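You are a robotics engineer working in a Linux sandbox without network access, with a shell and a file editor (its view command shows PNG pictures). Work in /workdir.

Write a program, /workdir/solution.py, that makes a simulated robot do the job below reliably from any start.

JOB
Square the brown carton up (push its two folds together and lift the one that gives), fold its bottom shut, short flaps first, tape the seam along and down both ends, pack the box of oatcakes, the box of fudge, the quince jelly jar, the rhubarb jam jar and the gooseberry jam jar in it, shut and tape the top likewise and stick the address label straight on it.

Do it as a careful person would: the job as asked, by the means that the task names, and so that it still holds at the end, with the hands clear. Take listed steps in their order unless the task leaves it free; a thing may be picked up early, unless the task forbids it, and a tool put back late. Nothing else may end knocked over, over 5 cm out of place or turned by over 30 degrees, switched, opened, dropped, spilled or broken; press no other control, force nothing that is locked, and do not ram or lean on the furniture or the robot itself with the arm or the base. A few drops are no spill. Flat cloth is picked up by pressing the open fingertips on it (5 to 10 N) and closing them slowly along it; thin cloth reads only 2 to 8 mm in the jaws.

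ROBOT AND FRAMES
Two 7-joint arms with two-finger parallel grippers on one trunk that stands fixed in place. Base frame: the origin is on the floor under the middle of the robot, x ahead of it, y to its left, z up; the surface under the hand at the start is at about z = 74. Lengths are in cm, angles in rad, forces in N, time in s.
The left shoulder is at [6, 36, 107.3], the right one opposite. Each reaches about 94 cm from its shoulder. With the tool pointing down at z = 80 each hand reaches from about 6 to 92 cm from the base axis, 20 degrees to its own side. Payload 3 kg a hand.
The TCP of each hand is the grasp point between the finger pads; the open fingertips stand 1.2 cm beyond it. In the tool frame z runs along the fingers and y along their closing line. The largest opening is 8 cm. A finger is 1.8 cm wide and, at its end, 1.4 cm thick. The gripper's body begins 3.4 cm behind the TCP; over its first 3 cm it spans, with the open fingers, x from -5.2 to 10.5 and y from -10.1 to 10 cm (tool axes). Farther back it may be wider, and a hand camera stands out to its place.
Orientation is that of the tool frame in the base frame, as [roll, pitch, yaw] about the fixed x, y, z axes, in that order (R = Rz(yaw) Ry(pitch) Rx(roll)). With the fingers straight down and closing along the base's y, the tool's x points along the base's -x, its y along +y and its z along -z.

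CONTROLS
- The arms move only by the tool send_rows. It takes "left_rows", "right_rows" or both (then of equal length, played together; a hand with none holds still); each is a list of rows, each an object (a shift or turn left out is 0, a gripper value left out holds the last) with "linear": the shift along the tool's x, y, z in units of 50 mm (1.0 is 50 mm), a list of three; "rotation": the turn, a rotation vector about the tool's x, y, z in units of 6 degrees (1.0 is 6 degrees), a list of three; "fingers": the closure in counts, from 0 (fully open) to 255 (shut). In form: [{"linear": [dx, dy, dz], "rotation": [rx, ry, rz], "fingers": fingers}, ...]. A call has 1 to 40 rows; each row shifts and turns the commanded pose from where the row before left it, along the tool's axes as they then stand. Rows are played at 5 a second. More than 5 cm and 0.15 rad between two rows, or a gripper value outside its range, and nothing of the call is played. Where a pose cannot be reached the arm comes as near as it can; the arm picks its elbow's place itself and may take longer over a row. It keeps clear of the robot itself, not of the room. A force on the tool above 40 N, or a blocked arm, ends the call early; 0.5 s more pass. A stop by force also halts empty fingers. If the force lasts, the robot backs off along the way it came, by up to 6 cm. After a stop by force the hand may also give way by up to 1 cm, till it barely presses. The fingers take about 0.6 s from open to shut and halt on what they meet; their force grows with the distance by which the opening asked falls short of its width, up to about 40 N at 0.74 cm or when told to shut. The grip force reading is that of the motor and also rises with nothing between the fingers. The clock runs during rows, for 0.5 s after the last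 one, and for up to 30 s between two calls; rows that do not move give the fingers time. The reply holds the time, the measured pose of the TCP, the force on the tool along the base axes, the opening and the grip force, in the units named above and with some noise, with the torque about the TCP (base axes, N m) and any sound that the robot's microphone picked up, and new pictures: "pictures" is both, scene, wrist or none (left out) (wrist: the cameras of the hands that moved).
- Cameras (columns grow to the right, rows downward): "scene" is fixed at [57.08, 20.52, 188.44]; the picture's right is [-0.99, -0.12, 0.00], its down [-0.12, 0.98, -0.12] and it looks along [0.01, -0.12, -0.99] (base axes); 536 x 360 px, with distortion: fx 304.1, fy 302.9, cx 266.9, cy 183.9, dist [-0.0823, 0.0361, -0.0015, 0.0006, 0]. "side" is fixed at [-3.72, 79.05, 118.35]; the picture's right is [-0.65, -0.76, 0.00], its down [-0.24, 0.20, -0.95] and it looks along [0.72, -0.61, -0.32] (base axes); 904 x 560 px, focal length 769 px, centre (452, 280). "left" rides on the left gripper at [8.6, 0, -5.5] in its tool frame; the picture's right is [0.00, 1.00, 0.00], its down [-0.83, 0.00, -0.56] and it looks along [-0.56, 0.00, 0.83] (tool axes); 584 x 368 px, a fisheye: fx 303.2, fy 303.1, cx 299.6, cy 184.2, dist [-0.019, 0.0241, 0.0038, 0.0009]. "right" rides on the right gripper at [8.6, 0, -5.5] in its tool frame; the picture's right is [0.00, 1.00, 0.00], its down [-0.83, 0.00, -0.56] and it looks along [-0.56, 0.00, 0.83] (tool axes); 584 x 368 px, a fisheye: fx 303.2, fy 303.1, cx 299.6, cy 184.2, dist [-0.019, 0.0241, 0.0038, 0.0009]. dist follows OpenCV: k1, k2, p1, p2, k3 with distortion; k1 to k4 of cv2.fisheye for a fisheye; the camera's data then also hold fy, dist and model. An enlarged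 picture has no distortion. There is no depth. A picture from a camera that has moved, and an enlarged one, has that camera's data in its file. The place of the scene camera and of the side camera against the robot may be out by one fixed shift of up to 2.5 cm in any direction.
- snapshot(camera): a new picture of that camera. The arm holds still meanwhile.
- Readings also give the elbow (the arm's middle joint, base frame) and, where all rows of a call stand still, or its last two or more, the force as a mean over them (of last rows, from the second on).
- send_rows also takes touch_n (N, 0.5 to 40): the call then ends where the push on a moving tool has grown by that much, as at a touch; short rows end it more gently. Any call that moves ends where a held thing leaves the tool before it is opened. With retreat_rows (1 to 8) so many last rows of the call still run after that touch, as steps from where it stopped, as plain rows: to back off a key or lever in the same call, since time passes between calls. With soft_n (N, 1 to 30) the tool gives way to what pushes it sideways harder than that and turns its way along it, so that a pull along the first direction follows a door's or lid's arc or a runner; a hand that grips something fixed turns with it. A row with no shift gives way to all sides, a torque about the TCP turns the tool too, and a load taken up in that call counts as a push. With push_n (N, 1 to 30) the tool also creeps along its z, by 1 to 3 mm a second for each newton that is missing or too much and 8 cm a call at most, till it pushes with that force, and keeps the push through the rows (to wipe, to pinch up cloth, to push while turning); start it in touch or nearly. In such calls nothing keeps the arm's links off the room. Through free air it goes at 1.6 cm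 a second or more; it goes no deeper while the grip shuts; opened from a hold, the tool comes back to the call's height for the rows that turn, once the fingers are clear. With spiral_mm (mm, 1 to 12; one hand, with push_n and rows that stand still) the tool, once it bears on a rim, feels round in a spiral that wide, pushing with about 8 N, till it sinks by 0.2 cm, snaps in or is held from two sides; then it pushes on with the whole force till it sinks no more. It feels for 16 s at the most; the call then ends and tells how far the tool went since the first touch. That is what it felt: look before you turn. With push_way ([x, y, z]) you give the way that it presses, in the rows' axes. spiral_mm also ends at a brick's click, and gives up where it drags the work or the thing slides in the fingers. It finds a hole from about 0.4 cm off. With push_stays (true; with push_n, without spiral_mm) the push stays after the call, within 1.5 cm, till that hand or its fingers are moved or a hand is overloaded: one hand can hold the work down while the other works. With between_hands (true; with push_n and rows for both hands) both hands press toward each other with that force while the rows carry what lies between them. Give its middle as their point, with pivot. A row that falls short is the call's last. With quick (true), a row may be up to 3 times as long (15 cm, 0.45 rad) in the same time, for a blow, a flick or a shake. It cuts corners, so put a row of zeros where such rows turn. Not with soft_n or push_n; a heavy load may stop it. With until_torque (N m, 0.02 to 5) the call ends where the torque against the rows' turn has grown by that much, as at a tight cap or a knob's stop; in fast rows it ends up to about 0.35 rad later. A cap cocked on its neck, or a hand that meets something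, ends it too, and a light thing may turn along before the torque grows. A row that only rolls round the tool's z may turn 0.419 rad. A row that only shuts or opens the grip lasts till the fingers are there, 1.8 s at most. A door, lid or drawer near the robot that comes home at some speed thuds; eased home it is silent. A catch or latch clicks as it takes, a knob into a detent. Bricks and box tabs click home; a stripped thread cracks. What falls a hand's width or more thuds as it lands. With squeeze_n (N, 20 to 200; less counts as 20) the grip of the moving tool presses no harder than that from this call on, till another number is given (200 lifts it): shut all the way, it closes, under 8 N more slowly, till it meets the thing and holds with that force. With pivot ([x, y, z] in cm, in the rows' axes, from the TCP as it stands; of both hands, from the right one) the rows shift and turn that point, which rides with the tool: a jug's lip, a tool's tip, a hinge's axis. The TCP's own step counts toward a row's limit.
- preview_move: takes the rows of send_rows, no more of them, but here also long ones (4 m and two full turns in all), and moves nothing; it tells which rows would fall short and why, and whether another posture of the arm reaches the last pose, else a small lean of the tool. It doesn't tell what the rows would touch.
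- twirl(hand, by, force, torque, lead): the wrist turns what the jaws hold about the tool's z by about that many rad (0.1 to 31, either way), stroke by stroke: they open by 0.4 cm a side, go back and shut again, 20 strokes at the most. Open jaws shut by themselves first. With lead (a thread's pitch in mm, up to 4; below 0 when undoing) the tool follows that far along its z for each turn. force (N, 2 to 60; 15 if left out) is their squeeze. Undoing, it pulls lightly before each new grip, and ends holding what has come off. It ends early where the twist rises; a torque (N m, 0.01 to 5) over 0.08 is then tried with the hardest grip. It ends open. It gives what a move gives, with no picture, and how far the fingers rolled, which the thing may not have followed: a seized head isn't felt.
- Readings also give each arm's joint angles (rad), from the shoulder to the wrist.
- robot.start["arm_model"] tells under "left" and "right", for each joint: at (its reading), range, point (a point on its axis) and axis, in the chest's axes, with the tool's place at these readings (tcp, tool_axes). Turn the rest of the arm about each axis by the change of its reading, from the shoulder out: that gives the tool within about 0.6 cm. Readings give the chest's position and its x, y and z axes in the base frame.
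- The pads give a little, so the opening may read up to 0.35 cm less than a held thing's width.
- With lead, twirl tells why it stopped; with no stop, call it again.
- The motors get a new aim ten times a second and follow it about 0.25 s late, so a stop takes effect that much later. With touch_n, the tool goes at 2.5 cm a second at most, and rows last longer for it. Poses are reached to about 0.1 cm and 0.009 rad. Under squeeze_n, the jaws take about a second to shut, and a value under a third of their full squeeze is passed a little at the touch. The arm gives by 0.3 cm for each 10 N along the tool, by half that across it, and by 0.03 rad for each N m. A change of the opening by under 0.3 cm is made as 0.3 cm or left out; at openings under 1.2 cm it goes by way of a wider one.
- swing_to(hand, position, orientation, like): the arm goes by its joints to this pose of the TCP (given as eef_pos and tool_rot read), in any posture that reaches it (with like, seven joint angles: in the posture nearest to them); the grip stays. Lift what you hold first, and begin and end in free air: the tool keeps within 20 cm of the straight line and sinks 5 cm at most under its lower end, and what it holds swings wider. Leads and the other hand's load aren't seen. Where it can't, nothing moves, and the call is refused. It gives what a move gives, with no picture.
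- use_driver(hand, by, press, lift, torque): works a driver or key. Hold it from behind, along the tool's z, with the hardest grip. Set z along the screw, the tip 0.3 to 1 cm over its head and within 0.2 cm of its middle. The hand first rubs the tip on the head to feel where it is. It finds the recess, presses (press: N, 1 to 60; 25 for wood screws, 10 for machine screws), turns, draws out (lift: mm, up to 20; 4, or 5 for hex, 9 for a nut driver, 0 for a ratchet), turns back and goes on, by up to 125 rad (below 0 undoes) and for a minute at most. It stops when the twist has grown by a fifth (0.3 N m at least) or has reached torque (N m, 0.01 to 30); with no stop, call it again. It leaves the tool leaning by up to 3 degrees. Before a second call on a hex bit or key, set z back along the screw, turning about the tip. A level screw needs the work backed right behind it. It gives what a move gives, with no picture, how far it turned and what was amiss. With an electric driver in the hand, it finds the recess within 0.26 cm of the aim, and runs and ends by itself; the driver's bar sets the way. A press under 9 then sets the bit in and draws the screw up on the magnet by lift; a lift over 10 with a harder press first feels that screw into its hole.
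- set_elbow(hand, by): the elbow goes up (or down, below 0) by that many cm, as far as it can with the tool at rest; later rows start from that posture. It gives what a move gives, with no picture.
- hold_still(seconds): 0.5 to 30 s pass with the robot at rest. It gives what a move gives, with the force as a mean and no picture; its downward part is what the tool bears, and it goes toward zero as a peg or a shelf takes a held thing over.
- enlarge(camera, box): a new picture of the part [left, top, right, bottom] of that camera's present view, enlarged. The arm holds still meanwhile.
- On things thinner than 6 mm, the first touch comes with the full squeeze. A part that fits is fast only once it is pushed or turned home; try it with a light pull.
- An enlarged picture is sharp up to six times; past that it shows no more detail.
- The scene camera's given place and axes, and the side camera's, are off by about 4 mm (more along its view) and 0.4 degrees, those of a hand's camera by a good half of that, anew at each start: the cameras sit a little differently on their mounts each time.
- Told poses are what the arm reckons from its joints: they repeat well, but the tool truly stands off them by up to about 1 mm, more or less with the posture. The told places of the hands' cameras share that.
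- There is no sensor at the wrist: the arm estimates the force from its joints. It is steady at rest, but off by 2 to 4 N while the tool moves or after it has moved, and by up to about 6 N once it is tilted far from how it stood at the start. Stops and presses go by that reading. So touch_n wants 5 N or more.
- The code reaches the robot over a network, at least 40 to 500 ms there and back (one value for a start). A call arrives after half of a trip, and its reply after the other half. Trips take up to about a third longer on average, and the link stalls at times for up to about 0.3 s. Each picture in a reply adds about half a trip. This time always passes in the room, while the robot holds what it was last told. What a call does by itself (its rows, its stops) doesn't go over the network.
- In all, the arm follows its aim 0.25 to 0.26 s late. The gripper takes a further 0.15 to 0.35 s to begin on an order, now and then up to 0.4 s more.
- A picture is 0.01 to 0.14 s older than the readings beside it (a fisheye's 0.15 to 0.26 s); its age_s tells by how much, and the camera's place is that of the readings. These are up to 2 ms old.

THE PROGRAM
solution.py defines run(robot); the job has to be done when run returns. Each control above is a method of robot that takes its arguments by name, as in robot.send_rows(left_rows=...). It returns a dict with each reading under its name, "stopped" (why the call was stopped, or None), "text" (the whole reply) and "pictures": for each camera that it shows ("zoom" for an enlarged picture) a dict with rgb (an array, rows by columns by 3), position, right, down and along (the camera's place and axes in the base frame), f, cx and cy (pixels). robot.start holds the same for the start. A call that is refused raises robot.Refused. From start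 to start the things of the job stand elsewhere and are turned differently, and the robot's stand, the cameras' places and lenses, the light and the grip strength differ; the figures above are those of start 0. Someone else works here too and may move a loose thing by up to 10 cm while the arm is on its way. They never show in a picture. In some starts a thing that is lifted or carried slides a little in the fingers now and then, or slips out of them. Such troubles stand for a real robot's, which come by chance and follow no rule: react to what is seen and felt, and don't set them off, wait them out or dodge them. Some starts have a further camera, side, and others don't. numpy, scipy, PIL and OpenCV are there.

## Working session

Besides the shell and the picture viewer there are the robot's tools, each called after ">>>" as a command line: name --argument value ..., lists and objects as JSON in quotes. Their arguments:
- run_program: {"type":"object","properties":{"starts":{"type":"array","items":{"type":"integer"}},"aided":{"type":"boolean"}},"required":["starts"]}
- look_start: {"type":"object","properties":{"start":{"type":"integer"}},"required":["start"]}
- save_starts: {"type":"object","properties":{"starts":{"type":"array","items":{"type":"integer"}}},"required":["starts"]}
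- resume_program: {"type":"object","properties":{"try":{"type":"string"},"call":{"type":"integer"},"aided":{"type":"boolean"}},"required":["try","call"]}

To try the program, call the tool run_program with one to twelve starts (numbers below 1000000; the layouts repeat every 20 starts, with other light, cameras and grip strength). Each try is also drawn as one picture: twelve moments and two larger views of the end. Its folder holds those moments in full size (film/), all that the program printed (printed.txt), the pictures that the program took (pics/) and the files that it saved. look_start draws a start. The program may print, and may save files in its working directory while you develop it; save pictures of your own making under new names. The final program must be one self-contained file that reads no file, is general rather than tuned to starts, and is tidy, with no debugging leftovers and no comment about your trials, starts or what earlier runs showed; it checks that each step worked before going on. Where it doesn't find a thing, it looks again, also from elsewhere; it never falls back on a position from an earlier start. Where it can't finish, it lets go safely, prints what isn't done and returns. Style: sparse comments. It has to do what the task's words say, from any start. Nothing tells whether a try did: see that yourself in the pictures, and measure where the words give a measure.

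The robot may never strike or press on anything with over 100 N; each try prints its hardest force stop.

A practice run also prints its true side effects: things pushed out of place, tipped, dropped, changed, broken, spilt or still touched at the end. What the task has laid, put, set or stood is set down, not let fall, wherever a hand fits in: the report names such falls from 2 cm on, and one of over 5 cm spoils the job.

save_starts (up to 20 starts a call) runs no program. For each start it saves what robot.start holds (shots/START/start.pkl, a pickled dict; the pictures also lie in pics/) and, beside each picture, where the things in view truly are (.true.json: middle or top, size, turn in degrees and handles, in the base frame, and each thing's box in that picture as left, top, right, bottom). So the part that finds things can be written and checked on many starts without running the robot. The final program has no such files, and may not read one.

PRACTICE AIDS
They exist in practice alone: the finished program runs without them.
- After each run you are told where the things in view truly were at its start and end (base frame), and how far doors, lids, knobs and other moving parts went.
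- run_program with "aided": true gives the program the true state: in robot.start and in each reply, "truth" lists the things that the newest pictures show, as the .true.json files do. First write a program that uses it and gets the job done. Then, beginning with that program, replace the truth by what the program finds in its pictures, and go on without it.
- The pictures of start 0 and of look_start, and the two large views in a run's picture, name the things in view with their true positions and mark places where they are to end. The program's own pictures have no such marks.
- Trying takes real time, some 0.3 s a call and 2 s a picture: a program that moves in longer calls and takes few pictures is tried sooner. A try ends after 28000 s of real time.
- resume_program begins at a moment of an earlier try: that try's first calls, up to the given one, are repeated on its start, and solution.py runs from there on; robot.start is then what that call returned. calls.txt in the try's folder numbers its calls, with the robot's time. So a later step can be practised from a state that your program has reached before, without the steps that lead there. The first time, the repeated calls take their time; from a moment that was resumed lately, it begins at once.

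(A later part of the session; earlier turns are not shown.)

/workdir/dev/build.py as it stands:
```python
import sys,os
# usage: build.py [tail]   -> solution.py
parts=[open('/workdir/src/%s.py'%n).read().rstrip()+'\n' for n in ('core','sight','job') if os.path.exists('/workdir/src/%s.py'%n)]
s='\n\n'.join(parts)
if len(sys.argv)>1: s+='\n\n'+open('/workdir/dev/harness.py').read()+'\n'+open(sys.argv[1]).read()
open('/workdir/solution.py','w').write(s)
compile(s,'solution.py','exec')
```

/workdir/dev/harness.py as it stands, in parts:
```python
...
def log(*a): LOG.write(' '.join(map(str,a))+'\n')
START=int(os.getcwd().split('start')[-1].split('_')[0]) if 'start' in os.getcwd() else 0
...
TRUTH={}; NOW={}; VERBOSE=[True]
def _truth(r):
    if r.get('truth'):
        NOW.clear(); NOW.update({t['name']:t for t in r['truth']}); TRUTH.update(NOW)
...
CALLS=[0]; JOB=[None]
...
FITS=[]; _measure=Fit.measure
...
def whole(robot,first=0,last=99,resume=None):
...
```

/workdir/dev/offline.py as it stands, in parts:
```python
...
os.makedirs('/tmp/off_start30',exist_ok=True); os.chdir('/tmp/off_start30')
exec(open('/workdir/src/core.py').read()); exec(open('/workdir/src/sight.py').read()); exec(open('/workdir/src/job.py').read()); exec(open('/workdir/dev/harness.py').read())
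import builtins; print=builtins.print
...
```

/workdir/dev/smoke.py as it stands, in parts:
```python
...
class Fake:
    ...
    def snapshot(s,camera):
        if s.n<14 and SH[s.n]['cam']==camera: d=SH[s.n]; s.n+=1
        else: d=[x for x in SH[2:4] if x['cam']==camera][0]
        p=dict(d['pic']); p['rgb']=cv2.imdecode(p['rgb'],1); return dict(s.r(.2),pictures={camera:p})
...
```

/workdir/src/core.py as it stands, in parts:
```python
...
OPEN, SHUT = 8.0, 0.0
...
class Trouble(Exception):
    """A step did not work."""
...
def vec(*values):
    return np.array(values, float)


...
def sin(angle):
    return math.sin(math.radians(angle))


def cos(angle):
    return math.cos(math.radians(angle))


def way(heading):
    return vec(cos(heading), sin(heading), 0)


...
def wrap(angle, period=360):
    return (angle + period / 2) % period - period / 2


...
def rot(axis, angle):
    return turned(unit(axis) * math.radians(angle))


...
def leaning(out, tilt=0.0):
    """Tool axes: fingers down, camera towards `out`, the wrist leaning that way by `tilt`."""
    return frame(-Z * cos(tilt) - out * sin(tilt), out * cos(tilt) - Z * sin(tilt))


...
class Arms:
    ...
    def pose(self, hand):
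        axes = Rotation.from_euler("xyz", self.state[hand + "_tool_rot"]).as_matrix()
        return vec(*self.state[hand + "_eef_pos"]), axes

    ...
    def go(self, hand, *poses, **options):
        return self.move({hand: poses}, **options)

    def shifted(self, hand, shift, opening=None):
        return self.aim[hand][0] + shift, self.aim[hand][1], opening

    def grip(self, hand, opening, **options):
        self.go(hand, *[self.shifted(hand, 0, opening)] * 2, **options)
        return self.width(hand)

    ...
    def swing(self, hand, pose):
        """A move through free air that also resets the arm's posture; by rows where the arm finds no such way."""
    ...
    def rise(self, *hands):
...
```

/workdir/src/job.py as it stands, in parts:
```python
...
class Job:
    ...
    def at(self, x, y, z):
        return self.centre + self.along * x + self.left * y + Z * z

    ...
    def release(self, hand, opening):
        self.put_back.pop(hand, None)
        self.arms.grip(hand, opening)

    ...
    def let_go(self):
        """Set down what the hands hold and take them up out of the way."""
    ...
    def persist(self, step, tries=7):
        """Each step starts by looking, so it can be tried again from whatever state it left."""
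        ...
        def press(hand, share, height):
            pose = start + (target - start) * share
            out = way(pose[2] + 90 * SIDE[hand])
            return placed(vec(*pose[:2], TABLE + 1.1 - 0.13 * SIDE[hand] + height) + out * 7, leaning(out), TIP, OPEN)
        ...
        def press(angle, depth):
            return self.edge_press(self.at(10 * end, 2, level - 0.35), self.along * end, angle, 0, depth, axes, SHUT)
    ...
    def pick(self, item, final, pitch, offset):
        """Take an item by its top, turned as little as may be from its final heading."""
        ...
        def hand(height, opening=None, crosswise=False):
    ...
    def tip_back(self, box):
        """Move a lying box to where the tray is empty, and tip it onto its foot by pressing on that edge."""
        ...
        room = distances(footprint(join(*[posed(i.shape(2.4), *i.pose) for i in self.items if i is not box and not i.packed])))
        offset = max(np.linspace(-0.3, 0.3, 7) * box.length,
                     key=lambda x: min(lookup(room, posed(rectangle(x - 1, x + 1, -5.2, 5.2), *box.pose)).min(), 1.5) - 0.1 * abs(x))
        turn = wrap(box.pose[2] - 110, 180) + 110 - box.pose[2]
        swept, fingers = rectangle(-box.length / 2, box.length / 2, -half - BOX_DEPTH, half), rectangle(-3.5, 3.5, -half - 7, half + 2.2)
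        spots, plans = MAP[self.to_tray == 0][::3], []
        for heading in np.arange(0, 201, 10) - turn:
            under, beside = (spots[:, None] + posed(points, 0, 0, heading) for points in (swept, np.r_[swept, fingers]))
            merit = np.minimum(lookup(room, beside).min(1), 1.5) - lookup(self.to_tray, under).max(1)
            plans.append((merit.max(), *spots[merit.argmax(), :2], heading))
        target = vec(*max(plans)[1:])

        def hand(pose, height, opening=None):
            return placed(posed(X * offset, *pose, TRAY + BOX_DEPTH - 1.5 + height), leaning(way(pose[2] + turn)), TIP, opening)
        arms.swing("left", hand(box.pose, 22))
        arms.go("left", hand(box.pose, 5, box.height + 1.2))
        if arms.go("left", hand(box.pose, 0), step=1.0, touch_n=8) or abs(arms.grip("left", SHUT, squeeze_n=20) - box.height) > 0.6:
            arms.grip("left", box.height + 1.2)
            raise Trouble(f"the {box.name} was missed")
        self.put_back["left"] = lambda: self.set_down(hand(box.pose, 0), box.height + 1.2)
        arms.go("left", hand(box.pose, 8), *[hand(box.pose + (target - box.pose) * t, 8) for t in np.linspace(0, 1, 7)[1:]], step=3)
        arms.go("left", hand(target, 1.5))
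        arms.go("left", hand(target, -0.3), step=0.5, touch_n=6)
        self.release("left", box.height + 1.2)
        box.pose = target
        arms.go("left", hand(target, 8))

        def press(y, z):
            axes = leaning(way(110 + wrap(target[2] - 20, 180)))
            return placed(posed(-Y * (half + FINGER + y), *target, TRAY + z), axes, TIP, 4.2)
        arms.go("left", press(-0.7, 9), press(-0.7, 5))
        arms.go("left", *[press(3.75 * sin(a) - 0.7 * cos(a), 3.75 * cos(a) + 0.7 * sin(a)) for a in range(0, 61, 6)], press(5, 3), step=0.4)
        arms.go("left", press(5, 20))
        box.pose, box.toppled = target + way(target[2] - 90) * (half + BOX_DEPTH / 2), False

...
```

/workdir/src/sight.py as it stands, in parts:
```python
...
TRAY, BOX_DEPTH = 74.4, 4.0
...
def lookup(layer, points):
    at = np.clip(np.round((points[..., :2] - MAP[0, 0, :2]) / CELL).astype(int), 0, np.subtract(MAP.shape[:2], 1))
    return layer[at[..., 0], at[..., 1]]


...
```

View /tmp/m.png

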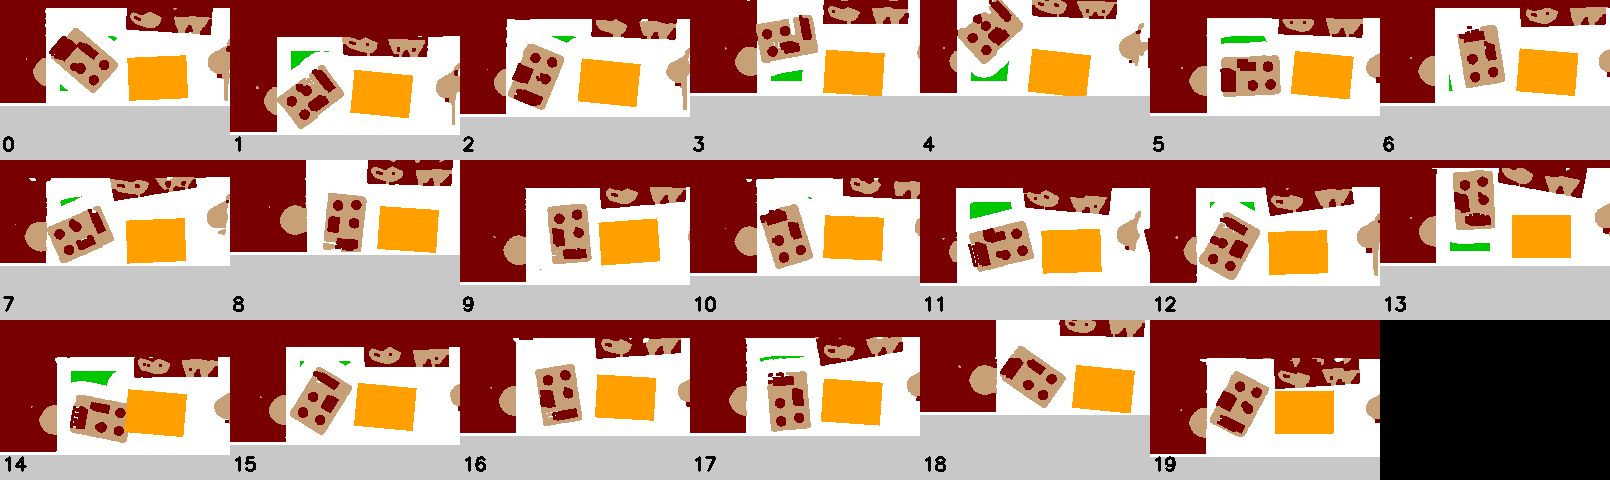

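```bash
cd /workdir && python3 - <<'E'
s=open('src/job.py').read()
def rep(a,b):
    global s
    assert s.count(a)==1,a
    s=s.replace(a,b)
rep("merit = np.minimum(lookup(room, beside).min(1), 1.5) - lookup(self.to_tray, under).max(1)","merit = 3 * np.minimum(lookup(room, beside).min(1), 1) - lookup(self.to_tray, under).max(1)")
rep("""        arms.go("left", hand(target, 1.5))
        arms.go("left", hand(target, -0.3), step=0.5, touch_n=6)
        self.release("left", box.height + 1.2)
""","""        if arms.go("left", hand(target, 1.5), step=0.7, touch_n=8):
            raise Trouble(f"there is no room to stand the {box.name} up")
        arms.go("left", hand(target, -0.3), step=0.5, touch_n=6)
        self.release("left", box.height + 1.2)
""")
rep("""        arms.go("left", press(-0.7, 9), press(-0.7, 5))
        arms.go("left", *[press(3.75 * sin(a) - 0.7 * cos(a), 3.75 * cos(a) + 0.7 * sin(a)) for a in range(0, 61, 6)], press(5, 3), step=0.4)
""","""        overlap, height = PRESS
        arms.go("left", press(-overlap, 9), press(-overlap, 5))
        arms.go("left", press(-overlap, height), step=0.3)
        arms.go("left", *[press(height * sin(a) - overlap * cos(a), height * cos(a) + overlap * sin(a)) for a in range(0, 67, 6)], step=0.4)
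        arms.go("left", press(5, 3.5), step=0.4)
""")
open('src/job.py','w').write(s)
E
cat > dev/topple.py <<'E'
PRESS=[1.2,3.6]
def show(job,tag,box):
    r=job.arms.robot._r.snapshot(camera='scene'); _truth(r); CALLS[0]+=1; t=NOW.get(box.name)
    log('STATE',tag,t and (t['centre'],t['yaw'],t['tilt']),PRESS)
    return t and t['tilt']
_st=Job.see_toppled
def st_logged(self,box):
    del FITS[:]; r=_st(self,box); t=TRUTH[box.name]
    log('TOPPLED',r,box.pose,'true',t['centre'],t['yaw'],t['tilt']); return r
Job.see_toppled=st_logged
def trial(robot):
    job=whole(robot,0,2); arms=job.arms
    arms.go('right',(vec(42,-30,112),leaning(-X),None))
    box,other=job.items[:2] if START%2==0 else job.items[1::-1]
    def away(): arms.rise('left'); arms.swing('left',(vec(36,56,116),leaning(-X)))
    job.pick(other,90,0,0)
    arms.go('left',arms.shifted('left',Z*19),step=3)
    spot=job.at(0,-5,0)
    arms.swing('left',(spot+Z*100,leaning(Y)))
    arms.go('left',(spot+Z*82,leaning(Y),None)); arms.go('left',(spot+Z*78,leaning(Y),None),step=.5,touch_n=6)
    job.release('left',6.2); arms.rise('left'); other.packed=True; other.pose=spot
    def step():
        if box.toppled:
            job.tip_back(box); away(); show(job,'tipped',box)
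        job.pick(box,180,0,0)
    job.pick(box,180,0,0)
    for k,pr in enumerate([(1.2,3.6),(1.6,3.5),(0.9,3.5),(1.2,3.75)]):
        PRESS[:]=pr
        p,R=arms.aim['left']; sign=1 if (p-job.tray)@R[:,1]>0 else -1
        arms.go('left',(p+Z*9,R,None),step=3)
        arms.go('left',(p+Z*9,R@rot(X,sign*(50,-50,60,-60)[k]),None))
        job.release('left',7.5); arms.grip('left',OPEN); away(); show(job,'dropped',box)
        try: job.persist(step,tries=3)
        except Trouble as e:
            log('GAVEUP',e); job.let_go()
            PRESS[:]=(1.8,3.4)
            job.persist(step,tries=2)
        log('RETAKEN',box.name)
    job.let_go()
E
python3 dev/build.py dev/topple.py && echo built
```

```text
built
```

>>> run_program --starts '[18,1,2,7]' --aided true

```text
start 18: the program ran to its end; ended at 184 s after 105 calls; force stops 0; side effects: none; picture: runs/091_start18/film.png
truly, at the start (base frame, cm): brown carton middle [64.6, -1.6, 74.2], turned -81.0 degrees; box of oatcakes middle [70.1, 37.8, 77.4], turned -35.0 degrees; brown carton inside top [60.4, -2.3, 81.3], turned -81.0 degrees; box of fudge middle [70.9, 26.6, 77.1], turned -35.0 degrees; quince jelly jar middle [57.0, 23.2, 77.5], turned -35.0 degrees; rhubarb jam jar middle [64.9, 18.9, 77.5], turned -35.0 degrees; gooseberry jam jar middle [62.1, 30.6, 77.5], turned -35.0 degrees; address label middle [63.0, -56.2, 81.5], turned -74.0 degrees; brown carton back bottom flap middle [58.6, -16.8, 75.1], turned to 0.0 degrees (shut 90.0, open 0.0); brown carton front bottom flap middle [56.3, -3.0, 74.2], turned to 0.0 degrees (shut 90.0, open 0.0); brown carton left bottom flap middle [56.2, 0.0, 74.8], turned to 0.0 degrees (shut 90.0, open 0.0); brown carton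 right bottom flap middle [59.5, -19.7, 74.4], turned to -0.0 degrees (shut 90.0, open 0.0); brown carton back wall middle [66.9, -15.4, 75.1], turned to 178.0 degrees (shut 90.0, open 0.0); brown carton left wall middle [64.1, 1.3, 74.8], turned to 2.0 degrees (shut 90.0, open 0.0); brown carton right wall middle [67.4, -18.4, 74.4], turned to 2.0 degrees (shut 90.0, open 0.0); preserves tray middle [66.1, 28.5, 74.5], turned -35.0 degrees
truly, at the end (base frame, cm): brown carton middle [64.6, -1.7, 74.5], turned -81.0 degrees; box of oatcakes middle [70.8, 39.0, 77.4], turned -36.0 degrees; brown carton inside top [60.4, -2.6, 81.7], turned -81.0 degrees; box of fudge middle [66.6, -13.8, 77.9], turned 0.0 degrees; quince jelly jar middle [57.0, 23.2, 77.5], turned -35.0 degrees; rhubarb jam jar middle [65.0, 18.9, 77.5], turned -35.0 degrees; gooseberry jam jar middle [62.1, 30.6, 77.5], turned -35.0 degrees; address label middle [63.0, -56.2, 81.5], turned -74.0 degrees; preserves tray middle [66.1, 28.5, 74.5], turned -35.0 degrees; brown carton back bottom flap middle [58.6, -16.9, 74.9], turned to 0.0 degrees (shut 90.0, open 0.0); brown carton right bottom flap middle [59.5, -19.7, 74.2], turned to 0.0 degrees (shut 90.0, open 0.0)
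truly, parts that move: brown carton back bottom flap turns from 90 (shut) to 0 (open) degrees: 0 at the start, 0 to 0 on the way, 0 at the end; brown carton front bottom flap turns from 90 (shut) to 0 (open) degrees: 0 at the start, 0 to 0 on the way, 0 at the end; brown carton left bottom flap turns from 90 (shut) to 0 (open) degrees: 0 at the start, 0 to 0 on the way, 0 at the end; brown carton right bottom flap turns from 90 (shut) to 0 (open) degrees: -0 at the start, -0 to -0 on the way, 0 at the end; brown carton back wall turns from 90 (shut) to 0 (open) degrees: 178 at the start, 178 to 178 on the way, 178 at the end; brown carton left wall turns from 90 (shut) to 0 (open) degrees: 2 at the start, 2 to 2 on the way, 2 at the end; brown carton right wall turns from 90 (shut) to 0 (open) degrees: 2 at the start, 2 to 2 on the way, 2 at the end; brown carton left top flap turns from 90 (shut) to 0 (open) degrees: 0 at the start, 0 to 0 on the way, 0 at the end

start 1: the program ran to its end; ended at 191 s after 105 calls; force stops 0; side effects: none; picture: runs/091_start1/film.png
truly, at the start (base frame, cm): brown carton middle [45.9, 12.6, 74.2], turned -91.0 degrees; box of oatcakes middle [54.0, 37.0, 77.4], turned -143.0 degrees; brown carton inside top [41.7, 12.7, 81.3], turned -91.0 degrees; box of fudge middle [43.1, 39.8, 77.1], turned -143.0 degrees; quince jelly jar middle [44.2, 54.1, 77.5], turned -143.0 degrees; rhubarb jam jar middle [37.6, 47.9, 77.5], turned -143.0 degrees; gooseberry jam jar middle [49.6, 46.9, 77.5], turned -143.0 degrees; address label middle [49.3, -38.8, 81.5], turned -99.0 degrees; carton leaflet middle [75.7, 7.0, 87.3], turned -91.0 degrees; brown carton back top flap middle [53.9, -1.6, 75.1], turned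 to 0.0 degrees (shut 90.0, open 0.0); preserves tray middle [46.3, 43.8, 74.5], turned -143.0 degrees; brown carton front top flap middle [54.2, 12.4, 74.2], turned to 0.0 degrees (shut 90.0, open 0.0); brown carton back wall middle [45.5, -1.4, 75.1], turned to 178.0 degrees (shut 90.0, open 0.0); brown carton left top flap middle [53.9, 15.4, 74.8], turned to 0.0 degrees (shut 90.0, open 0.0); brown carton left bottom flap middle [38.0, 15.8, 74.8], turned to 0.0 degrees (shut 90.0, open 0.0); brown carton left wall middle [45.9, 15.6, 74.8], turned to 2.0 degrees (shut 90.0, open 0.0)
truly, at the end (base frame, cm): brown carton middle [45.9, 12.6, 74.2], turned -91.0 degrees; box of oatcakes middle [45.3, 0.9, 78.2], turned -90.0 degrees; brown carton inside top [41.7, 12.7, 81.3], turned -91.0 degrees; box of fudge middle [43.2, 40.5, 77.1], turned -154.0 degrees; quince jelly jar middle [44.2, 54.1, 77.5], turned -143.0 degrees; rhubarb jam jar middle [37.6, 47.9, 77.5], turned -143.0 degrees; gooseberry jam jar middle [49.6, 46.9, 77.5], turned -143.0 degrees; address label middle [49.3, -38.8, 81.5], turned -99.0 degrees; preserves tray middle [46.3, 43.8, 74.5], turned -143.0 degrees; red tape gun middle [47.5, -24.3, 76.9], turned 0.0 degrees; label feeder middle [51.9, -39.2, 77.7], turned -99.0 degrees; brown carton left wall middle [46.0, 15.6, 74.8], turned to 2.0 degrees (shut 90.0, open 0.0); brown carton left bottom flap middle [38.0, 15.9, 74.8], turned to 0.0 degrees (shut 90.0, open 0.0); brown carton left top flap middle [53.9, 15.4, 74.8], turned to 0.0 degrees (shut 90.0, open 0.0); brown carton front bottom flap middle [37.5, 12.9, 74.2], turned to 0.0 degrees (shut 90.0, open 0.0); brown carton front top flap middle [54.3, 12.4, 74.2], turned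 to 0.0 degrees (shut 90.0, open 0.0)
truly, parts that move: brown carton back top flap turns from 90 (shut) to 0 (open) degrees: 0 at the start, 0 to 0 on the way, 0 at the end; brown carton front top flap turns from 90 (shut) to 0 (open) degrees: 0 at the start, 0 to 0 on the way, 0 at the end; brown carton back wall turns from 90 (shut) to 0 (open) degrees: 178 at the start, 178 to 178 on the way, 178 at the end; brown carton left top flap turns from 90 (shut) to 0 (open) degrees: 0 at the start, 0 to 0 on the way, 0 at the end; brown carton left bottom flap turns from 90 (shut) to 0 (open) degrees: 0 at the start, 0 to 0 on the way, 0 at the end; brown carton left wall turns from 90 (shut) to 0 (open) degrees: 2 at the start, 2 to 2 on the way, 2 at the end; brown carton front bottom flap turns from 90 (shut) to 0 (open) degrees: 0 at the start, 0 to 0 on the way, 0 at the end; brown carton back bottom flap turns from 90 (shut) to 0 (open) degrees: 0 at the start, 0 to 0 on the way, 0 at the end

start 2: the program ran to its end; ended at 186 s after 105 calls; force stops 0; side effects: none; picture: runs/091_start2/film.png
truly, at the start (base frame, cm): brown carton middle [50.9, 13.8, 74.2], turned -86.0 degrees; box of oatcakes middle [46.9, 48.2, 77.4], turned 68.0 degrees; brown carton inside top [46.7, 13.5, 81.3], turned -86.0 degrees; box of fudge middle [57.7, 51.3, 77.1], turned 68.0 degrees; quince jelly jar middle [64.0, 38.5, 77.5], turned 68.0 degrees; rhubarb jam jar middle [66.5, 47.2, 77.5], turned 68.0 degrees; gooseberry jam jar middle [55.7, 41.9, 77.5], turned 68.0 degrees; address label middle [53.1, -40.1, 81.5], turned -107.0 degrees; brown carton back wall middle [51.7, -0.2, 75.1], turned to 178.0 degrees (shut 90.0, open 0.0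); brown carton back bottom flap middle [43.4, -0.7, 75.1], turned to 0.0 degrees (shut 90.0, open 0.0); brown carton right wall middle [51.9, -3.2, 74.4], turned to 2.0 degrees (shut 90.0, open 0.0); brown carton right bottom flap middle [43.9, -3.7, 74.4], turned to -0.0 degrees (shut 90.0, open 0.0); brown carton back top flap middle [60.1, 0.3, 75.1], turned to 0.0 degrees (shut 90.0, open 0.0); brown carton front bottom flap middle [42.5, 13.3, 74.2], turned to 0.0 degrees (shut 90.0, open 0.0); brown carton right top flap middle [59.9, -2.7, 74.4], turned to -0.0 degrees (shut 90.0, open 0.0); brown carton left wall middle [50.7, 16.8, 74.8], turned to 2.0 degrees (shut 90.0, open 0.0)
truly, at the end (base frame, cm): box of oatcakes middle [47.2, 48.3, 77.4], turned 76.0 degrees; brown carton inside top [46.7, 13.3, 81.7], turned -86.0 degrees; box of fudge middle [51.8, 1.9, 77.9], turned 0.0 degrees; quince jelly jar middle [64.1, 38.5, 77.5], turned 68.0 degrees; rhubarb jam jar middle [66.5, 47.2, 77.5], turned 68.0 degrees; gooseberry jam jar middle [55.7, 41.9, 77.5], turned 68.0 degrees; address label middle [53.1, -40.1, 81.5], turned -107.0 degrees; preserves tray middle [56.9, 46.3, 74.5], turned 68.0 degrees; label feeder middle [55.6, -40.9, 77.7], turned -107.0 degrees; red tape gun middle [55.6, -24.9, 76.9], turned 1.0 degrees; brown carton left wall middle [50.7, 16.8, 75.2], turned to 2.0 degrees (shut 90.0, open 0.0); brown carton left bottom flap middle [42.7, 16.3, 75.2], turned to 0.0 degrees (shut 90.0, open 0.0)
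truly, parts that move: brown carton back wall turns from 90 (shut) to 0 (open) degrees: 178 at the start, 178 to 178 on the way, 178 at the end; brown carton back bottom flap turns from 90 (shut) to 0 (open) degrees: 0 at the start, 0 to 0 on the way, 0 at the end; brown carton right wall turns from 90 (shut) to 0 (open) degrees: 2 at the start, 2 to 2 on the way, 2 at the end; brown carton right bottom flap turns from 90 (shut) to 0 (open) degrees: -0 at the start, -0 to -0 on the way, 0 at the end; brown carton back top flap turns from 90 (shut) to 0 (open) degrees: 0 at the start, 0 to 0 on the way, 0 at the end; brown carton front bottom flap turns from 90 (shut) to 0 (open) degrees: 0 at the start, 0 to 0 on the way, 0 at the end; brown carton right top flap turns from 90 (shut) to 0 (open) degrees: -0 at the start, -0 to -0 on the way, 0 at the end; brown carton left wall turns from 90 (shut) to 0 (open) degrees: 2 at the start, 2 to 2 on the way, 2 at the end

start 7: the program ran to its end; ended at 182 s after 105 calls; force stops 0; side effects: none; picture: runs/091_start7/film.png
truly, at the start (base frame, cm): box of oatcakes middle [63.5, 36.1, 77.4], turned -156.0 degrees; brown carton inside top [55.1, 14.8, 81.3], turned -116.0 degrees; box of fudge middle [53.6, 41.4, 77.1], turned -156.0 degrees; quince jelly jar middle [58.0, 55.0, 77.5], turned -156.0 degrees; rhubarb jam jar middle [50.2, 50.5, 77.5], turned -156.0 degrees; gooseberry jam jar middle [61.6, 46.8, 77.5], turned -156.0 degrees; address label middle [58.3, -39.0, 81.5], turned -83.0 degrees; preserves tray middle [57.7, 44.5, 74.5], turned -156.0 degrees; brown carton back top flap middle [60.3, -3.3, 75.1], turned to 0.0 degrees (shut 90.0, open 0.0); brown carton right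 top flap middle [58.7, -5.9, 74.4], turned to -0.0 degrees (shut 90.0, open 0.0); brown carton back wall middle [52.8, 0.3, 75.1], turned to 178.0 degrees (shut 90.0, open 0.0); brown carton right wall middle [51.5, -2.4, 74.4], turned to 2.0 degrees (shut 90.0, open 0.0); brown carton back bottom flap middle [45.2, 4.0, 75.1], turned to 0.0 degrees (shut 90.0, open 0.0); brown carton left bottom flap middle [53.0, 19.1, 74.8], turned to 0.0 degrees (shut 90.0, open 0.0); brown carton right bottom flap middle [44.3, 1.1, 74.4], turned to -0.0 degrees (shut 90.0, open 0.0); brown carton front top flap middle [66.4, 9.3, 74.2], turned to 0.0 degrees (shut 90.0, open 0.0)
truly, at the end (base frame, cm): brown carton middle [58.8, 12.9, 74.5], turned -116.0 degrees; box of oatcakes middle [53.5, 1.9, 78.2], turned -90.0 degrees; brown carton inside top [54.9, 14.5, 81.7], turned -116.0 degrees; box of fudge middle [55.1, 42.1, 77.1], turned -156.0 degrees; quince jelly jar middle [58.0, 55.0, 77.5], turned -156.0 degrees; rhubarb jam jar middle [50.2, 50.5, 77.5], turned -156.0 degrees; gooseberry jam jar middle [61.6, 46.8, 77.5], turned -156.0 degrees; address label middle [58.3, -39.0, 81.5], turned -83.0 degrees; preserves tray middle [57.7, 44.5, 74.5], turned -156.0 degrees; brown carton left bottom flap middle [52.9, 19.1, 75.2], turned to 0.0 degrees (shut 90.0, open 0.0); label feeder middle [60.9, -38.7, 77.7], turned -83.0 degrees; brown carton front bottom flap middle [51.3, 16.6, 74.5], turned to 0.0 degrees (shut 90.0, open 0.0); brown carton left wall middle [60.1, 15.6, 75.2], turned to 2.0 degrees (shut 90.0, open 0.0); red tape gun middle [62.5, -24.3, 76.9], turned 0.0 degrees; brown carton left top flap middle [67.3, 12.2, 75.2], turned to 0.0 degrees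 (shut 90.0, open 0.0)
truly, parts that move: brown carton back top flap turns from 90 (shut) to 0 (open) degrees: 0 at the start, 0 to 0 on the way, 0 at the end; brown carton right top flap turns from 90 (shut) to 0 (open) degrees: -0 at the start, -0 to -0 on the way, 0 at the end; brown carton back wall turns from 90 (shut) to 0 (open) degrees: 178 at the start, 178 to 178 on the way, 178 at the end; brown carton right wall turns from 90 (shut) to 0 (open) degrees: 2 at the start, 2 to 2 on the way, 2 at the end; brown carton back bottom flap turns from 90 (shut) to 0 (open) degrees: 0 at the start, 0 to 0 on the way, 0 at the end; brown carton left bottom flap turns from 90 (shut) to 0 (open) degrees: 0 at the start, 0 to 0 on the way, 0 at the end; brown carton right bottom flap turns from 90 (shut) to 0 (open) degrees: -0 at the start, -0 to -0 on the way, 0 at the end; brown carton front top flap turns from 90 (shut) to 0 (open) degrees: 0 at the start, 0 to 0 on the way, 0 at the end
```

```bash
cd /workdir && cp backup/solution_088.py solution.py; for s in 18 1 2 7; do echo "--- $s"; grep -E "^STATE|^TOPPLED|^Trying|GAVEUP|RETAKEN|FAILED|passed its|REFUSED" runs/091_start$s/log.txt | cut -c1-160; done
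```

```text
--- 18
STATE dropped ([69.1, 37.0, 77.4], -36.0, 0) [1.2, 3.6]
RETAKEN box of oatcakes
STATE dropped ([70.2, 38.4, 77.4], -36.0, 0) [1.6, 3.5]
RETAKEN box of oatcakes
STATE dropped ([69.3, 37.2, 77.4], -37.0, 0) [0.9, 3.5]
RETAKEN box of oatcakes
STATE dropped ([70.7, 38.8, 77.4], -37.0, 0) [1.2, 3.75]
RETAKEN box of oatcakes
--- 1
STATE dropped ([44.4, 40.5, 77.1], -148.0, 0) [1.2, 3.6]
RETAKEN box of fudge
STATE dropped ([43.1, 40.5, 77.1], -154.0, 0) [1.6, 3.5]
RETAKEN box of fudge
STATE dropped ([44.4, 41.1, 77.1], -154.0, 0) [0.9, 3.5]
RETAKEN box of fudge
STATE dropped ([43.3, 40.6, 77.1], -154.0, 0) [1.2, 3.75]
RETAKEN box of fudge
--- 2
STATE dropped ([48.8, 47.5, 77.4], 70.0, 0) [1.2, 3.6]
RETAKEN box of oatcakes
STATE dropped ([47.3, 48.0, 77.4], 74.0, 0) [1.6, 3.5]
RETAKEN box of oatcakes
STATE dropped ([48.5, 47.7, 77.4], 74.0, 0) [0.9, 3.5]
RETAKEN box of oatcakes
STATE dropped ([47.3, 48.2, 77.4], 76.0, 0) [1.2, 3.75]
RETAKEN box of oatcakes
--- 7
STATE dropped ([55.5, 42.2, 77.1], -157.0, 0) [1.2, 3.6]
RETAKEN box of fudge
STATE dropped ([54.5, 41.8, 77.1], -158.0, 0) [1.6, 3.5]
RETAKEN box of fudge
STATE dropped ([55.7, 42.4, 77.1], -157.0, 0) [0.9, 3.5]
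RETAKEN box of fudge
STATE dropped ([55.0, 42.0, 77.1], -157.0, 0) [1.2, 3.75]
RETAKEN box of fudge
```

```bash
cd /workdir && python3 - <<'E'
s=open('dev/topple.py').read()
a=s.index("        p,R=arms.aim['left']; sign"); b=s.index("        try: job.persist(step,tries=3)")
s=s[:a]+"""        arms.go('left',arms.shifted('left',Z*9),step=3)
        R=leaning(way(110+wrap(home[2]-110,180))); p=vec(*home[:2],TRAY+4.35+1.2); d=R[:,1]*(1 if (job.tray-p)@R[:,1]>0 else -1)
        arms.go('left',(p+Z*9,R,None),(p+Z*1,R,None)); arms.go('left',(p,R,None),step=.5)
        job.release('left',8); arms.go('left',(p+Z*4,R,None),(p+Z*4-d*4.5,R,0),(p+Z*4-d*4.5,R,0),(p+Z*.2-d*4.5,R,0))
        arms.go('left',(p+Z*.2+d*1.5,R,0),step=.6); box.pose=vec(*p[:2],home[2])
        away(); show(job,'dropped',box)
"""+s[b:]
s=s.replace("    job.pick(other,90,0,0)\n","    home=job.items[0].pose.copy()\n    job.pick(other,90,0,0)\n")
open('dev/topple.py','w').write(s)
E
python3 dev/build.py dev/topple.py && echo built
```

```text
built
```

>>> run_program --starts '[18,1,2]' --aided true

```text
start 18: the program ran to its end; ended at 83 s after 47 calls; force stops 1, the hardest at 40 N; side effects: none; picture: runs/092_start18/film.png
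truly, at the start (base frame, cm): brown carton middle [64.6, -1.6, 74.2], turned -81.0 degrees; box of oatcakes middle [70.1, 37.8, 77.4], turned -35.0 degrees; brown carton inside top [60.4, -2.3, 81.3], turned -81.0 degrees; box of fudge middle [70.9, 26.6, 77.1], turned -35.0 degrees; quince jelly jar middle [57.0, 23.2, 77.5], turned -35.0 degrees; rhubarb jam jar middle [64.9, 18.9, 77.5], turned -35.0 degrees; gooseberry jam jar middle [62.1, 30.6, 77.5], turned -35.0 degrees; address label middle [63.0, -56.2, 81.5], turned -74.0 degrees; brown carton back bottom flap middle [58.6, -16.8, 75.1], turned to 0.0 degrees (shut 90.0, open 0.0); brown carton front bottom flap middle [56.3, -3.0, 74.2], turned to 0.0 degrees (shut 90.0, open 0.0); brown carton left bottom flap middle [56.2, 0.0, 74.8], turned to 0.0 degrees (shut 90.0, open 0.0); brown carton right bottom flap middle [59.5, -19.7, 74.4], turned to -0.0 degrees (shut 90.0, open 0.0); brown carton back wall middle [66.9, -15.4, 75.1], turned to 178.0 degrees (shut 90.0, open 0.0); brown carton left wall middle [64.1, 1.3, 74.8], turned to 2.0 degrees (shut 90.0, open 0.0); brown carton right wall middle [67.4, -18.4, 74.4], turned to 2.0 degrees (shut 90.0, open 0.0); preserves tray middle [66.1, 28.5, 74.5], turned -35.0 degrees
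truly, at the end (base frame, cm): brown carton middle [64.6, -1.7, 74.5], turned -81.0 degrees; box of oatcakes middle [69.7, 36.4, 77.4], turned -34.0 degrees; brown carton inside top [60.5, -2.6, 81.7], turned -81.0 degrees; box of fudge middle [66.5, -13.6, 77.9], turned 1.0 degrees; quince jelly jar middle [57.0, 23.2, 77.5], turned -35.0 degrees; rhubarb jam jar middle [65.0, 18.9, 77.5], turned -35.0 degrees; gooseberry jam jar middle [62.1, 30.6, 77.5], turned -35.0 degrees; address label middle [63.0, -56.2, 81.5], turned -74.0 degrees; preserves tray middle [66.1, 28.5, 74.5], turned -35.0 degrees; brown carton back bottom flap middle [58.6, -16.9, 74.9], turned to 0.0 degrees (shut 90.0, open 0.0); brown carton right bottom flap middle [59.5, -19.7, 74.2], turned to 0.0 degrees (shut 90.0, open 0.0)
truly, parts that move: brown carton back bottom flap turns from 90 (shut) to 0 (open) degrees: 0 at the start, 0 to 0 on the way, 0 at the end; brown carton front bottom flap turns from 90 (shut) to 0 (open) degrees: 0 at the start, 0 to 0 on the way, 0 at the end; brown carton left bottom flap turns from 90 (shut) to 0 (open) degrees: 0 at the start, 0 to 0 on the way, 0 at the end; brown carton right bottom flap turns from 90 (shut) to 0 (open) degrees: -0 at the start, -0 to -0 on the way, 0 at the end; brown carton back wall turns from 90 (shut) to 0 (open) degrees: 178 at the start, 178 to 178 on the way, 178 at the end; brown carton left wall turns from 90 (shut) to 0 (open) degrees: 2 at the start, 2 to 2 on the way, 2 at the end; brown carton right wall turns from 90 (shut) to 0 (open) degrees: 2 at the start, 2 to 2 on the way, 2 at the end; brown carton back top flap turns from 90 (shut) to 0 (open) degrees: 0 at the start, 0 to 0 on the way, 0 at the end

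start 1: the program ran to its end; ended at 88 s after 46 calls; force stops 1, the hardest at 49 N; side effects: none; picture: runs/092_start1/film.png
truly, at the start (base frame, cm): brown carton middle [45.9, 12.6, 74.2], turned -91.0 degrees; box of oatcakes middle [54.0, 37.0, 77.4], turned -143.0 degrees; brown carton inside top [41.7, 12.7, 81.3], turned -91.0 degrees; box of fudge middle [43.1, 39.8, 77.1], turned -143.0 degrees; quince jelly jar middle [44.2, 54.1, 77.5], turned -143.0 degrees; rhubarb jam jar middle [37.6, 47.9, 77.5], turned -143.0 degrees; gooseberry jam jar middle [49.6, 46.9, 77.5], turned -143.0 degrees; address label middle [49.3, -38.8, 81.5], turned -99.0 degrees; carton leaflet middle [75.7, 7.0, 87.3], turned -91.0 degrees; brown carton back top flap middle [53.9, -1.6, 75.1], turned to 0.0 degrees (shut 90.0, open 0.0); preserves tray middle [46.3, 43.8, 74.5], turned -143.0 degrees; brown carton front top flap middle [54.2, 12.4, 74.2], turned to 0.0 degrees (shut 90.0, open 0.0); brown carton back wall middle [45.5, -1.4, 75.1], turned to 178.0 degrees (shut 90.0, open 0.0); brown carton left top flap middle [53.9, 15.4, 74.8], turned to 0.0 degrees (shut 90.0, open 0.0); brown carton left bottom flap middle [38.0, 15.8, 74.8], turned to 0.0 degrees (shut 90.0, open 0.0); brown carton left wall middle [45.9, 15.6, 74.8], turned to 2.0 degrees (shut 90.0, open 0.0)
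truly, at the end (base frame, cm): brown carton middle [45.9, 12.6, 74.2], turned -91.0 degrees; box of oatcakes middle [45.2, 1.0, 78.2], turned -90.0 degrees; brown carton inside top [41.7, 12.7, 81.3], turned -91.0 degrees; box of fudge middle [53.9, 36.6, 77.1], turned 127.0 degrees; quince jelly jar middle [44.2, 54.1, 77.5], turned -143.0 degrees; rhubarb jam jar middle [37.6, 47.9, 77.5], turned -143.0 degrees; gooseberry jam jar middle [49.6, 46.9, 77.5], turned -143.0 degrees; address label middle [49.3, -38.8, 81.5], turned -99.0 degrees; preserves tray middle [46.3, 43.8, 74.5], turned -143.0 degrees; brown carton left top flap middle [53.9, 15.4, 74.8], turned to 0.0 degrees (shut 90.0, open 0.0); red tape gun middle [47.5, -24.3, 76.9], turned 0.0 degrees; label feeder middle [51.9, -39.2, 77.7], turned -99.0 degrees; brown carton left wall middle [45.9, 15.6, 74.8], turned to 2.0 degrees (shut 90.0, open 0.0); brown carton front top flap middle [54.3, 12.4, 74.2], turned to 0.0 degrees (shut 90.0, open 0.0); carton leaflet middle [75.7, 7.0, 87.3], turned -91.0 degrees; brown carton left bottom flap middle [38.0, 15.9, 74.8], turned to 0.0 degrees (shut 90.0, open 0.0)
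truly, parts that move: brown carton back top flap turns from 90 (shut) to 0 (open) degrees: 0 at the start, 0 to 0 on the way, 0 at the end; brown carton front top flap turns from 90 (shut) to 0 (open) degrees: 0 at the start, 0 to 0 on the way, 0 at the end; brown carton back wall turns from 90 (shut) to 0 (open) degrees: 178 at the start, 178 to 178 on the way, 178 at the end; brown carton left top flap turns from 90 (shut) to 0 (open) degrees: 0 at the start, 0 to 0 on the way, 0 at the end; brown carton left bottom flap turns from 90 (shut) to 0 (open) degrees: 0 at the start, 0 to 0 on the way, 0 at the end; brown carton left wall turns from 90 (shut) to 0 (open) degrees: 2 at the start, 2 to 2 on the way, 2 at the end; brown carton front bottom flap turns from 90 (shut) to 0 (open) degrees: 0 at the start, 0 to 0 on the way, 0 at the end; brown carton back bottom flap turns from 90 (shut) to 0 (open) degrees: 0 at the start, 0 to 0 on the way, 0 at the end

start 2: the program ran to its end; ended at 254 s after 128 calls; force stops 0; side effects: none; picture: runs/092_start2/film.png
truly, at the start (base frame, cm): brown carton middle [50.9, 13.8, 74.2], turned -86.0 degrees; box of oatcakes middle [46.9, 48.2, 77.4], turned 68.0 degrees; brown carton inside top [46.7, 13.5, 81.3], turned -86.0 degrees; box of fudge middle [57.7, 51.3, 77.1], turned 68.0 degrees; quince jelly jar middle [64.0, 38.5, 77.5], turned 68.0 degrees; rhubarb jam jar middle [66.5, 47.2, 77.5], turned 68.0 degrees; gooseberry jam jar middle [55.7, 41.9, 77.5], turned 68.0 degrees; address label middle [53.1, -40.1, 81.5], turned -107.0 degrees; brown carton back wall middle [51.7, -0.2, 75.1], turned to 178.0 degrees (shut 90.0, open 0.0); brown carton back bottom flap middle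 [43.4, -0.7, 75.1], turned to 0.0 degrees (shut 90.0, open 0.0); brown carton right wall middle [51.9, -3.2, 74.4], turned to 2.0 degrees (shut 90.0, open 0.0); brown carton right bottom flap middle [43.9, -3.7, 74.4], turned to -0.0 degrees (shut 90.0, open 0.0); brown carton back top flap middle [60.1, 0.3, 75.1], turned to 0.0 degrees (shut 90.0, open 0.0); brown carton front bottom flap middle [42.5, 13.3, 74.2], turned to 0.0 degrees (shut 90.0, open 0.0); brown carton right top flap middle [59.9, -2.7, 74.4], turned to -0.0 degrees (shut 90.0, open 0.0); brown carton left wall middle [50.7, 16.8, 74.8], turned to 2.0 degrees (shut 90.0, open 0.0)
truly, at the end (base frame, cm): box of oatcakes middle [51.5, 46.5, 77.4], turned 68.0 degrees; brown carton inside top [46.7, 13.3, 81.7], turned -87.0 degrees; box of fudge middle [51.7, 1.9, 77.9], turned 0.0 degrees; quince jelly jar middle [64.1, 38.5, 77.5], turned 68.0 degrees; rhubarb jam jar middle [66.5, 47.2, 77.5], turned 68.0 degrees; gooseberry jam jar middle [55.7, 41.9, 77.5], turned 68.0 degrees; address label middle [53.1, -40.1, 81.5], turned -107.0 degrees; preserves tray middle [57.0, 46.3, 74.5], turned 68.0 degrees; label feeder middle [55.6, -40.9, 77.7], turned -107.0 degrees; red tape gun middle [55.6, -24.9, 76.9], turned 1.0 degrees; brown carton left wall middle [50.7, 16.8, 75.2], turned to 2.0 degrees (shut 90.0, open 0.0); brown carton left top flap middle [58.7, 17.2, 75.2], turned to 0.0 degrees (shut 90.0, open 0.0); brown carton left bottom flap middle [42.7, 16.3, 75.2], turned to 0.0 degrees (shut 90.0, open 0.0)
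truly, parts that move: brown carton back wall turns from 90 (shut) to 0 (open) degrees: 178 at the start, 178 to 178 on the way, 178 at the end; brown carton back bottom flap turns from 90 (shut) to 0 (open) degrees: 0 at the start, 0 to 0 on the way, 0 at the end; brown carton right wall turns from 90 (shut) to 0 (open) degrees: 2 at the start, 2 to 2 on the way, 2 at the end; brown carton right bottom flap turns from 90 (shut) to 0 (open) degrees: -0 at the start, -0 to -0 on the way, 0 at the end; brown carton back top flap turns from 90 (shut) to 0 (open) degrees: 0 at the start, 0 to 0 on the way, 0 at the end; brown carton front bottom flap turns from 90 (shut) to 0 (open) degrees: 0 at the start, 0 to 0 on the way, 0 at the end; brown carton right top flap turns from 90 (shut) to 0 (open) degrees: -0 at the start, -0 to -0 on the way, 0 at the end; brown carton left wall turns from 90 (shut) to 0 (open) degrees: 2 at the start, 2 to 2 on the way, 2 at the end
```

```bash
cd /workdir && cp backup/solution_088.py solution.py; for s in 18 1 2; do echo "--- $s"; grep -E "^STATE|^TOPPLED|^Trying|GAVEUP|RETAKEN|FAILED|passed its|REFUSED" runs/092_start$s/log.txt | cut -c1-130; done
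```

```text
--- 18
#45 trial:2073 t=81 L[70.8 37.7 81.6] F[-2  1  6] w0.00 stopped in row 9 (left hand): the force on the tool passed its limit at 40
FAILED Trouble('stopped in row 9 (left hand): the force on the tool passed its limit at 40 N (the readings are from after the stop
--- 1
#44 trial:2072 t=85 L[56.7 33.  81. ] F[ 0 -2  2] w4.85 stopped in row 7 (left hand): the force on the tool passed its limit at 49
FAILED Trouble('stopped in row 7 (left hand): the force on the tool passed its limit at 49 N (the readings are from after the stop
--- 2
STATE dropped ([51.4, 46.6, 77.4], -112.0, 0) [1.2, 3.6]
RETAKEN box of oatcakes
STATE dropped ([51.5, 46.5, 77.4], 68.0, 0) [1.6, 3.5]
RETAKEN box of oatcakes
STATE dropped ([51.4, 46.3, 77.4], -111.0, 0) [0.9, 3.5]
TOPPLED False [51.35 46.47 69.16] true [51.4, 46.3, 77.4] -111.0 0
RETAKEN box of oatcakes
STATE dropped ([51.4, 46.6, 77.4], 68.0, 0) [1.2, 3.75]
RETAKEN box of oatcakes
```

```bash
cd /workdir && python3 - <<'E'
s=open('dev/topple.py').read()
a=s.index("    for k,pr in enumerate")
s=s[:a]+"""    prs=cycle([(1.0,3.55),(0.8,3.5),(1.3,3.5)]); n=0
    for k in range(16):
        arms.go('left',arms.shifted('left',Z*9),step=3)
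        R=leaning(way(110+wrap(home[2]-110,180))); p=vec(*home[:2],TRAY+5.55+(12,15,18,13)[k%4]); s=1 if (job.tray-p)@R[:,1]>0 else -1
        p=p+R[:,1]*s*1.5
        arms.go('left',(p,R,None),(p,R@rot(X,(1,-1)[k%2]*(35,35,28,28,40)[k%5]),None))
        job.release('left',7.5); arms.grip('left',OPEN); box.pose=vec(*p[:2],home[2])
        _truth(arms.robot._r.snapshot(camera='left')); CALLS[0]+=1; t=TRUTH[box.name]; log('drop',k,t['centre'],t['tilt'])
        if t['tilt']>20: PRESS[:]=next(prs); n+=1
        try: job.persist(step,tries=2)
        except Trouble as e:
            log('GAVEUP',e); job.let_go()
            for pr in ((0.6,3.4),(1.6,3.4),(1.1,3.2)):
                PRESS[:]=pr
                try: step(); break
                except Trouble as e: log('GAVEUP',e); job.let_go()
            else: return
        if n>=3: break
    job.let_go()
"""
open('dev/topple.py','w').write(s)
E
python3 dev/build.py dev/topple.py && echo built
```

```text
built
```

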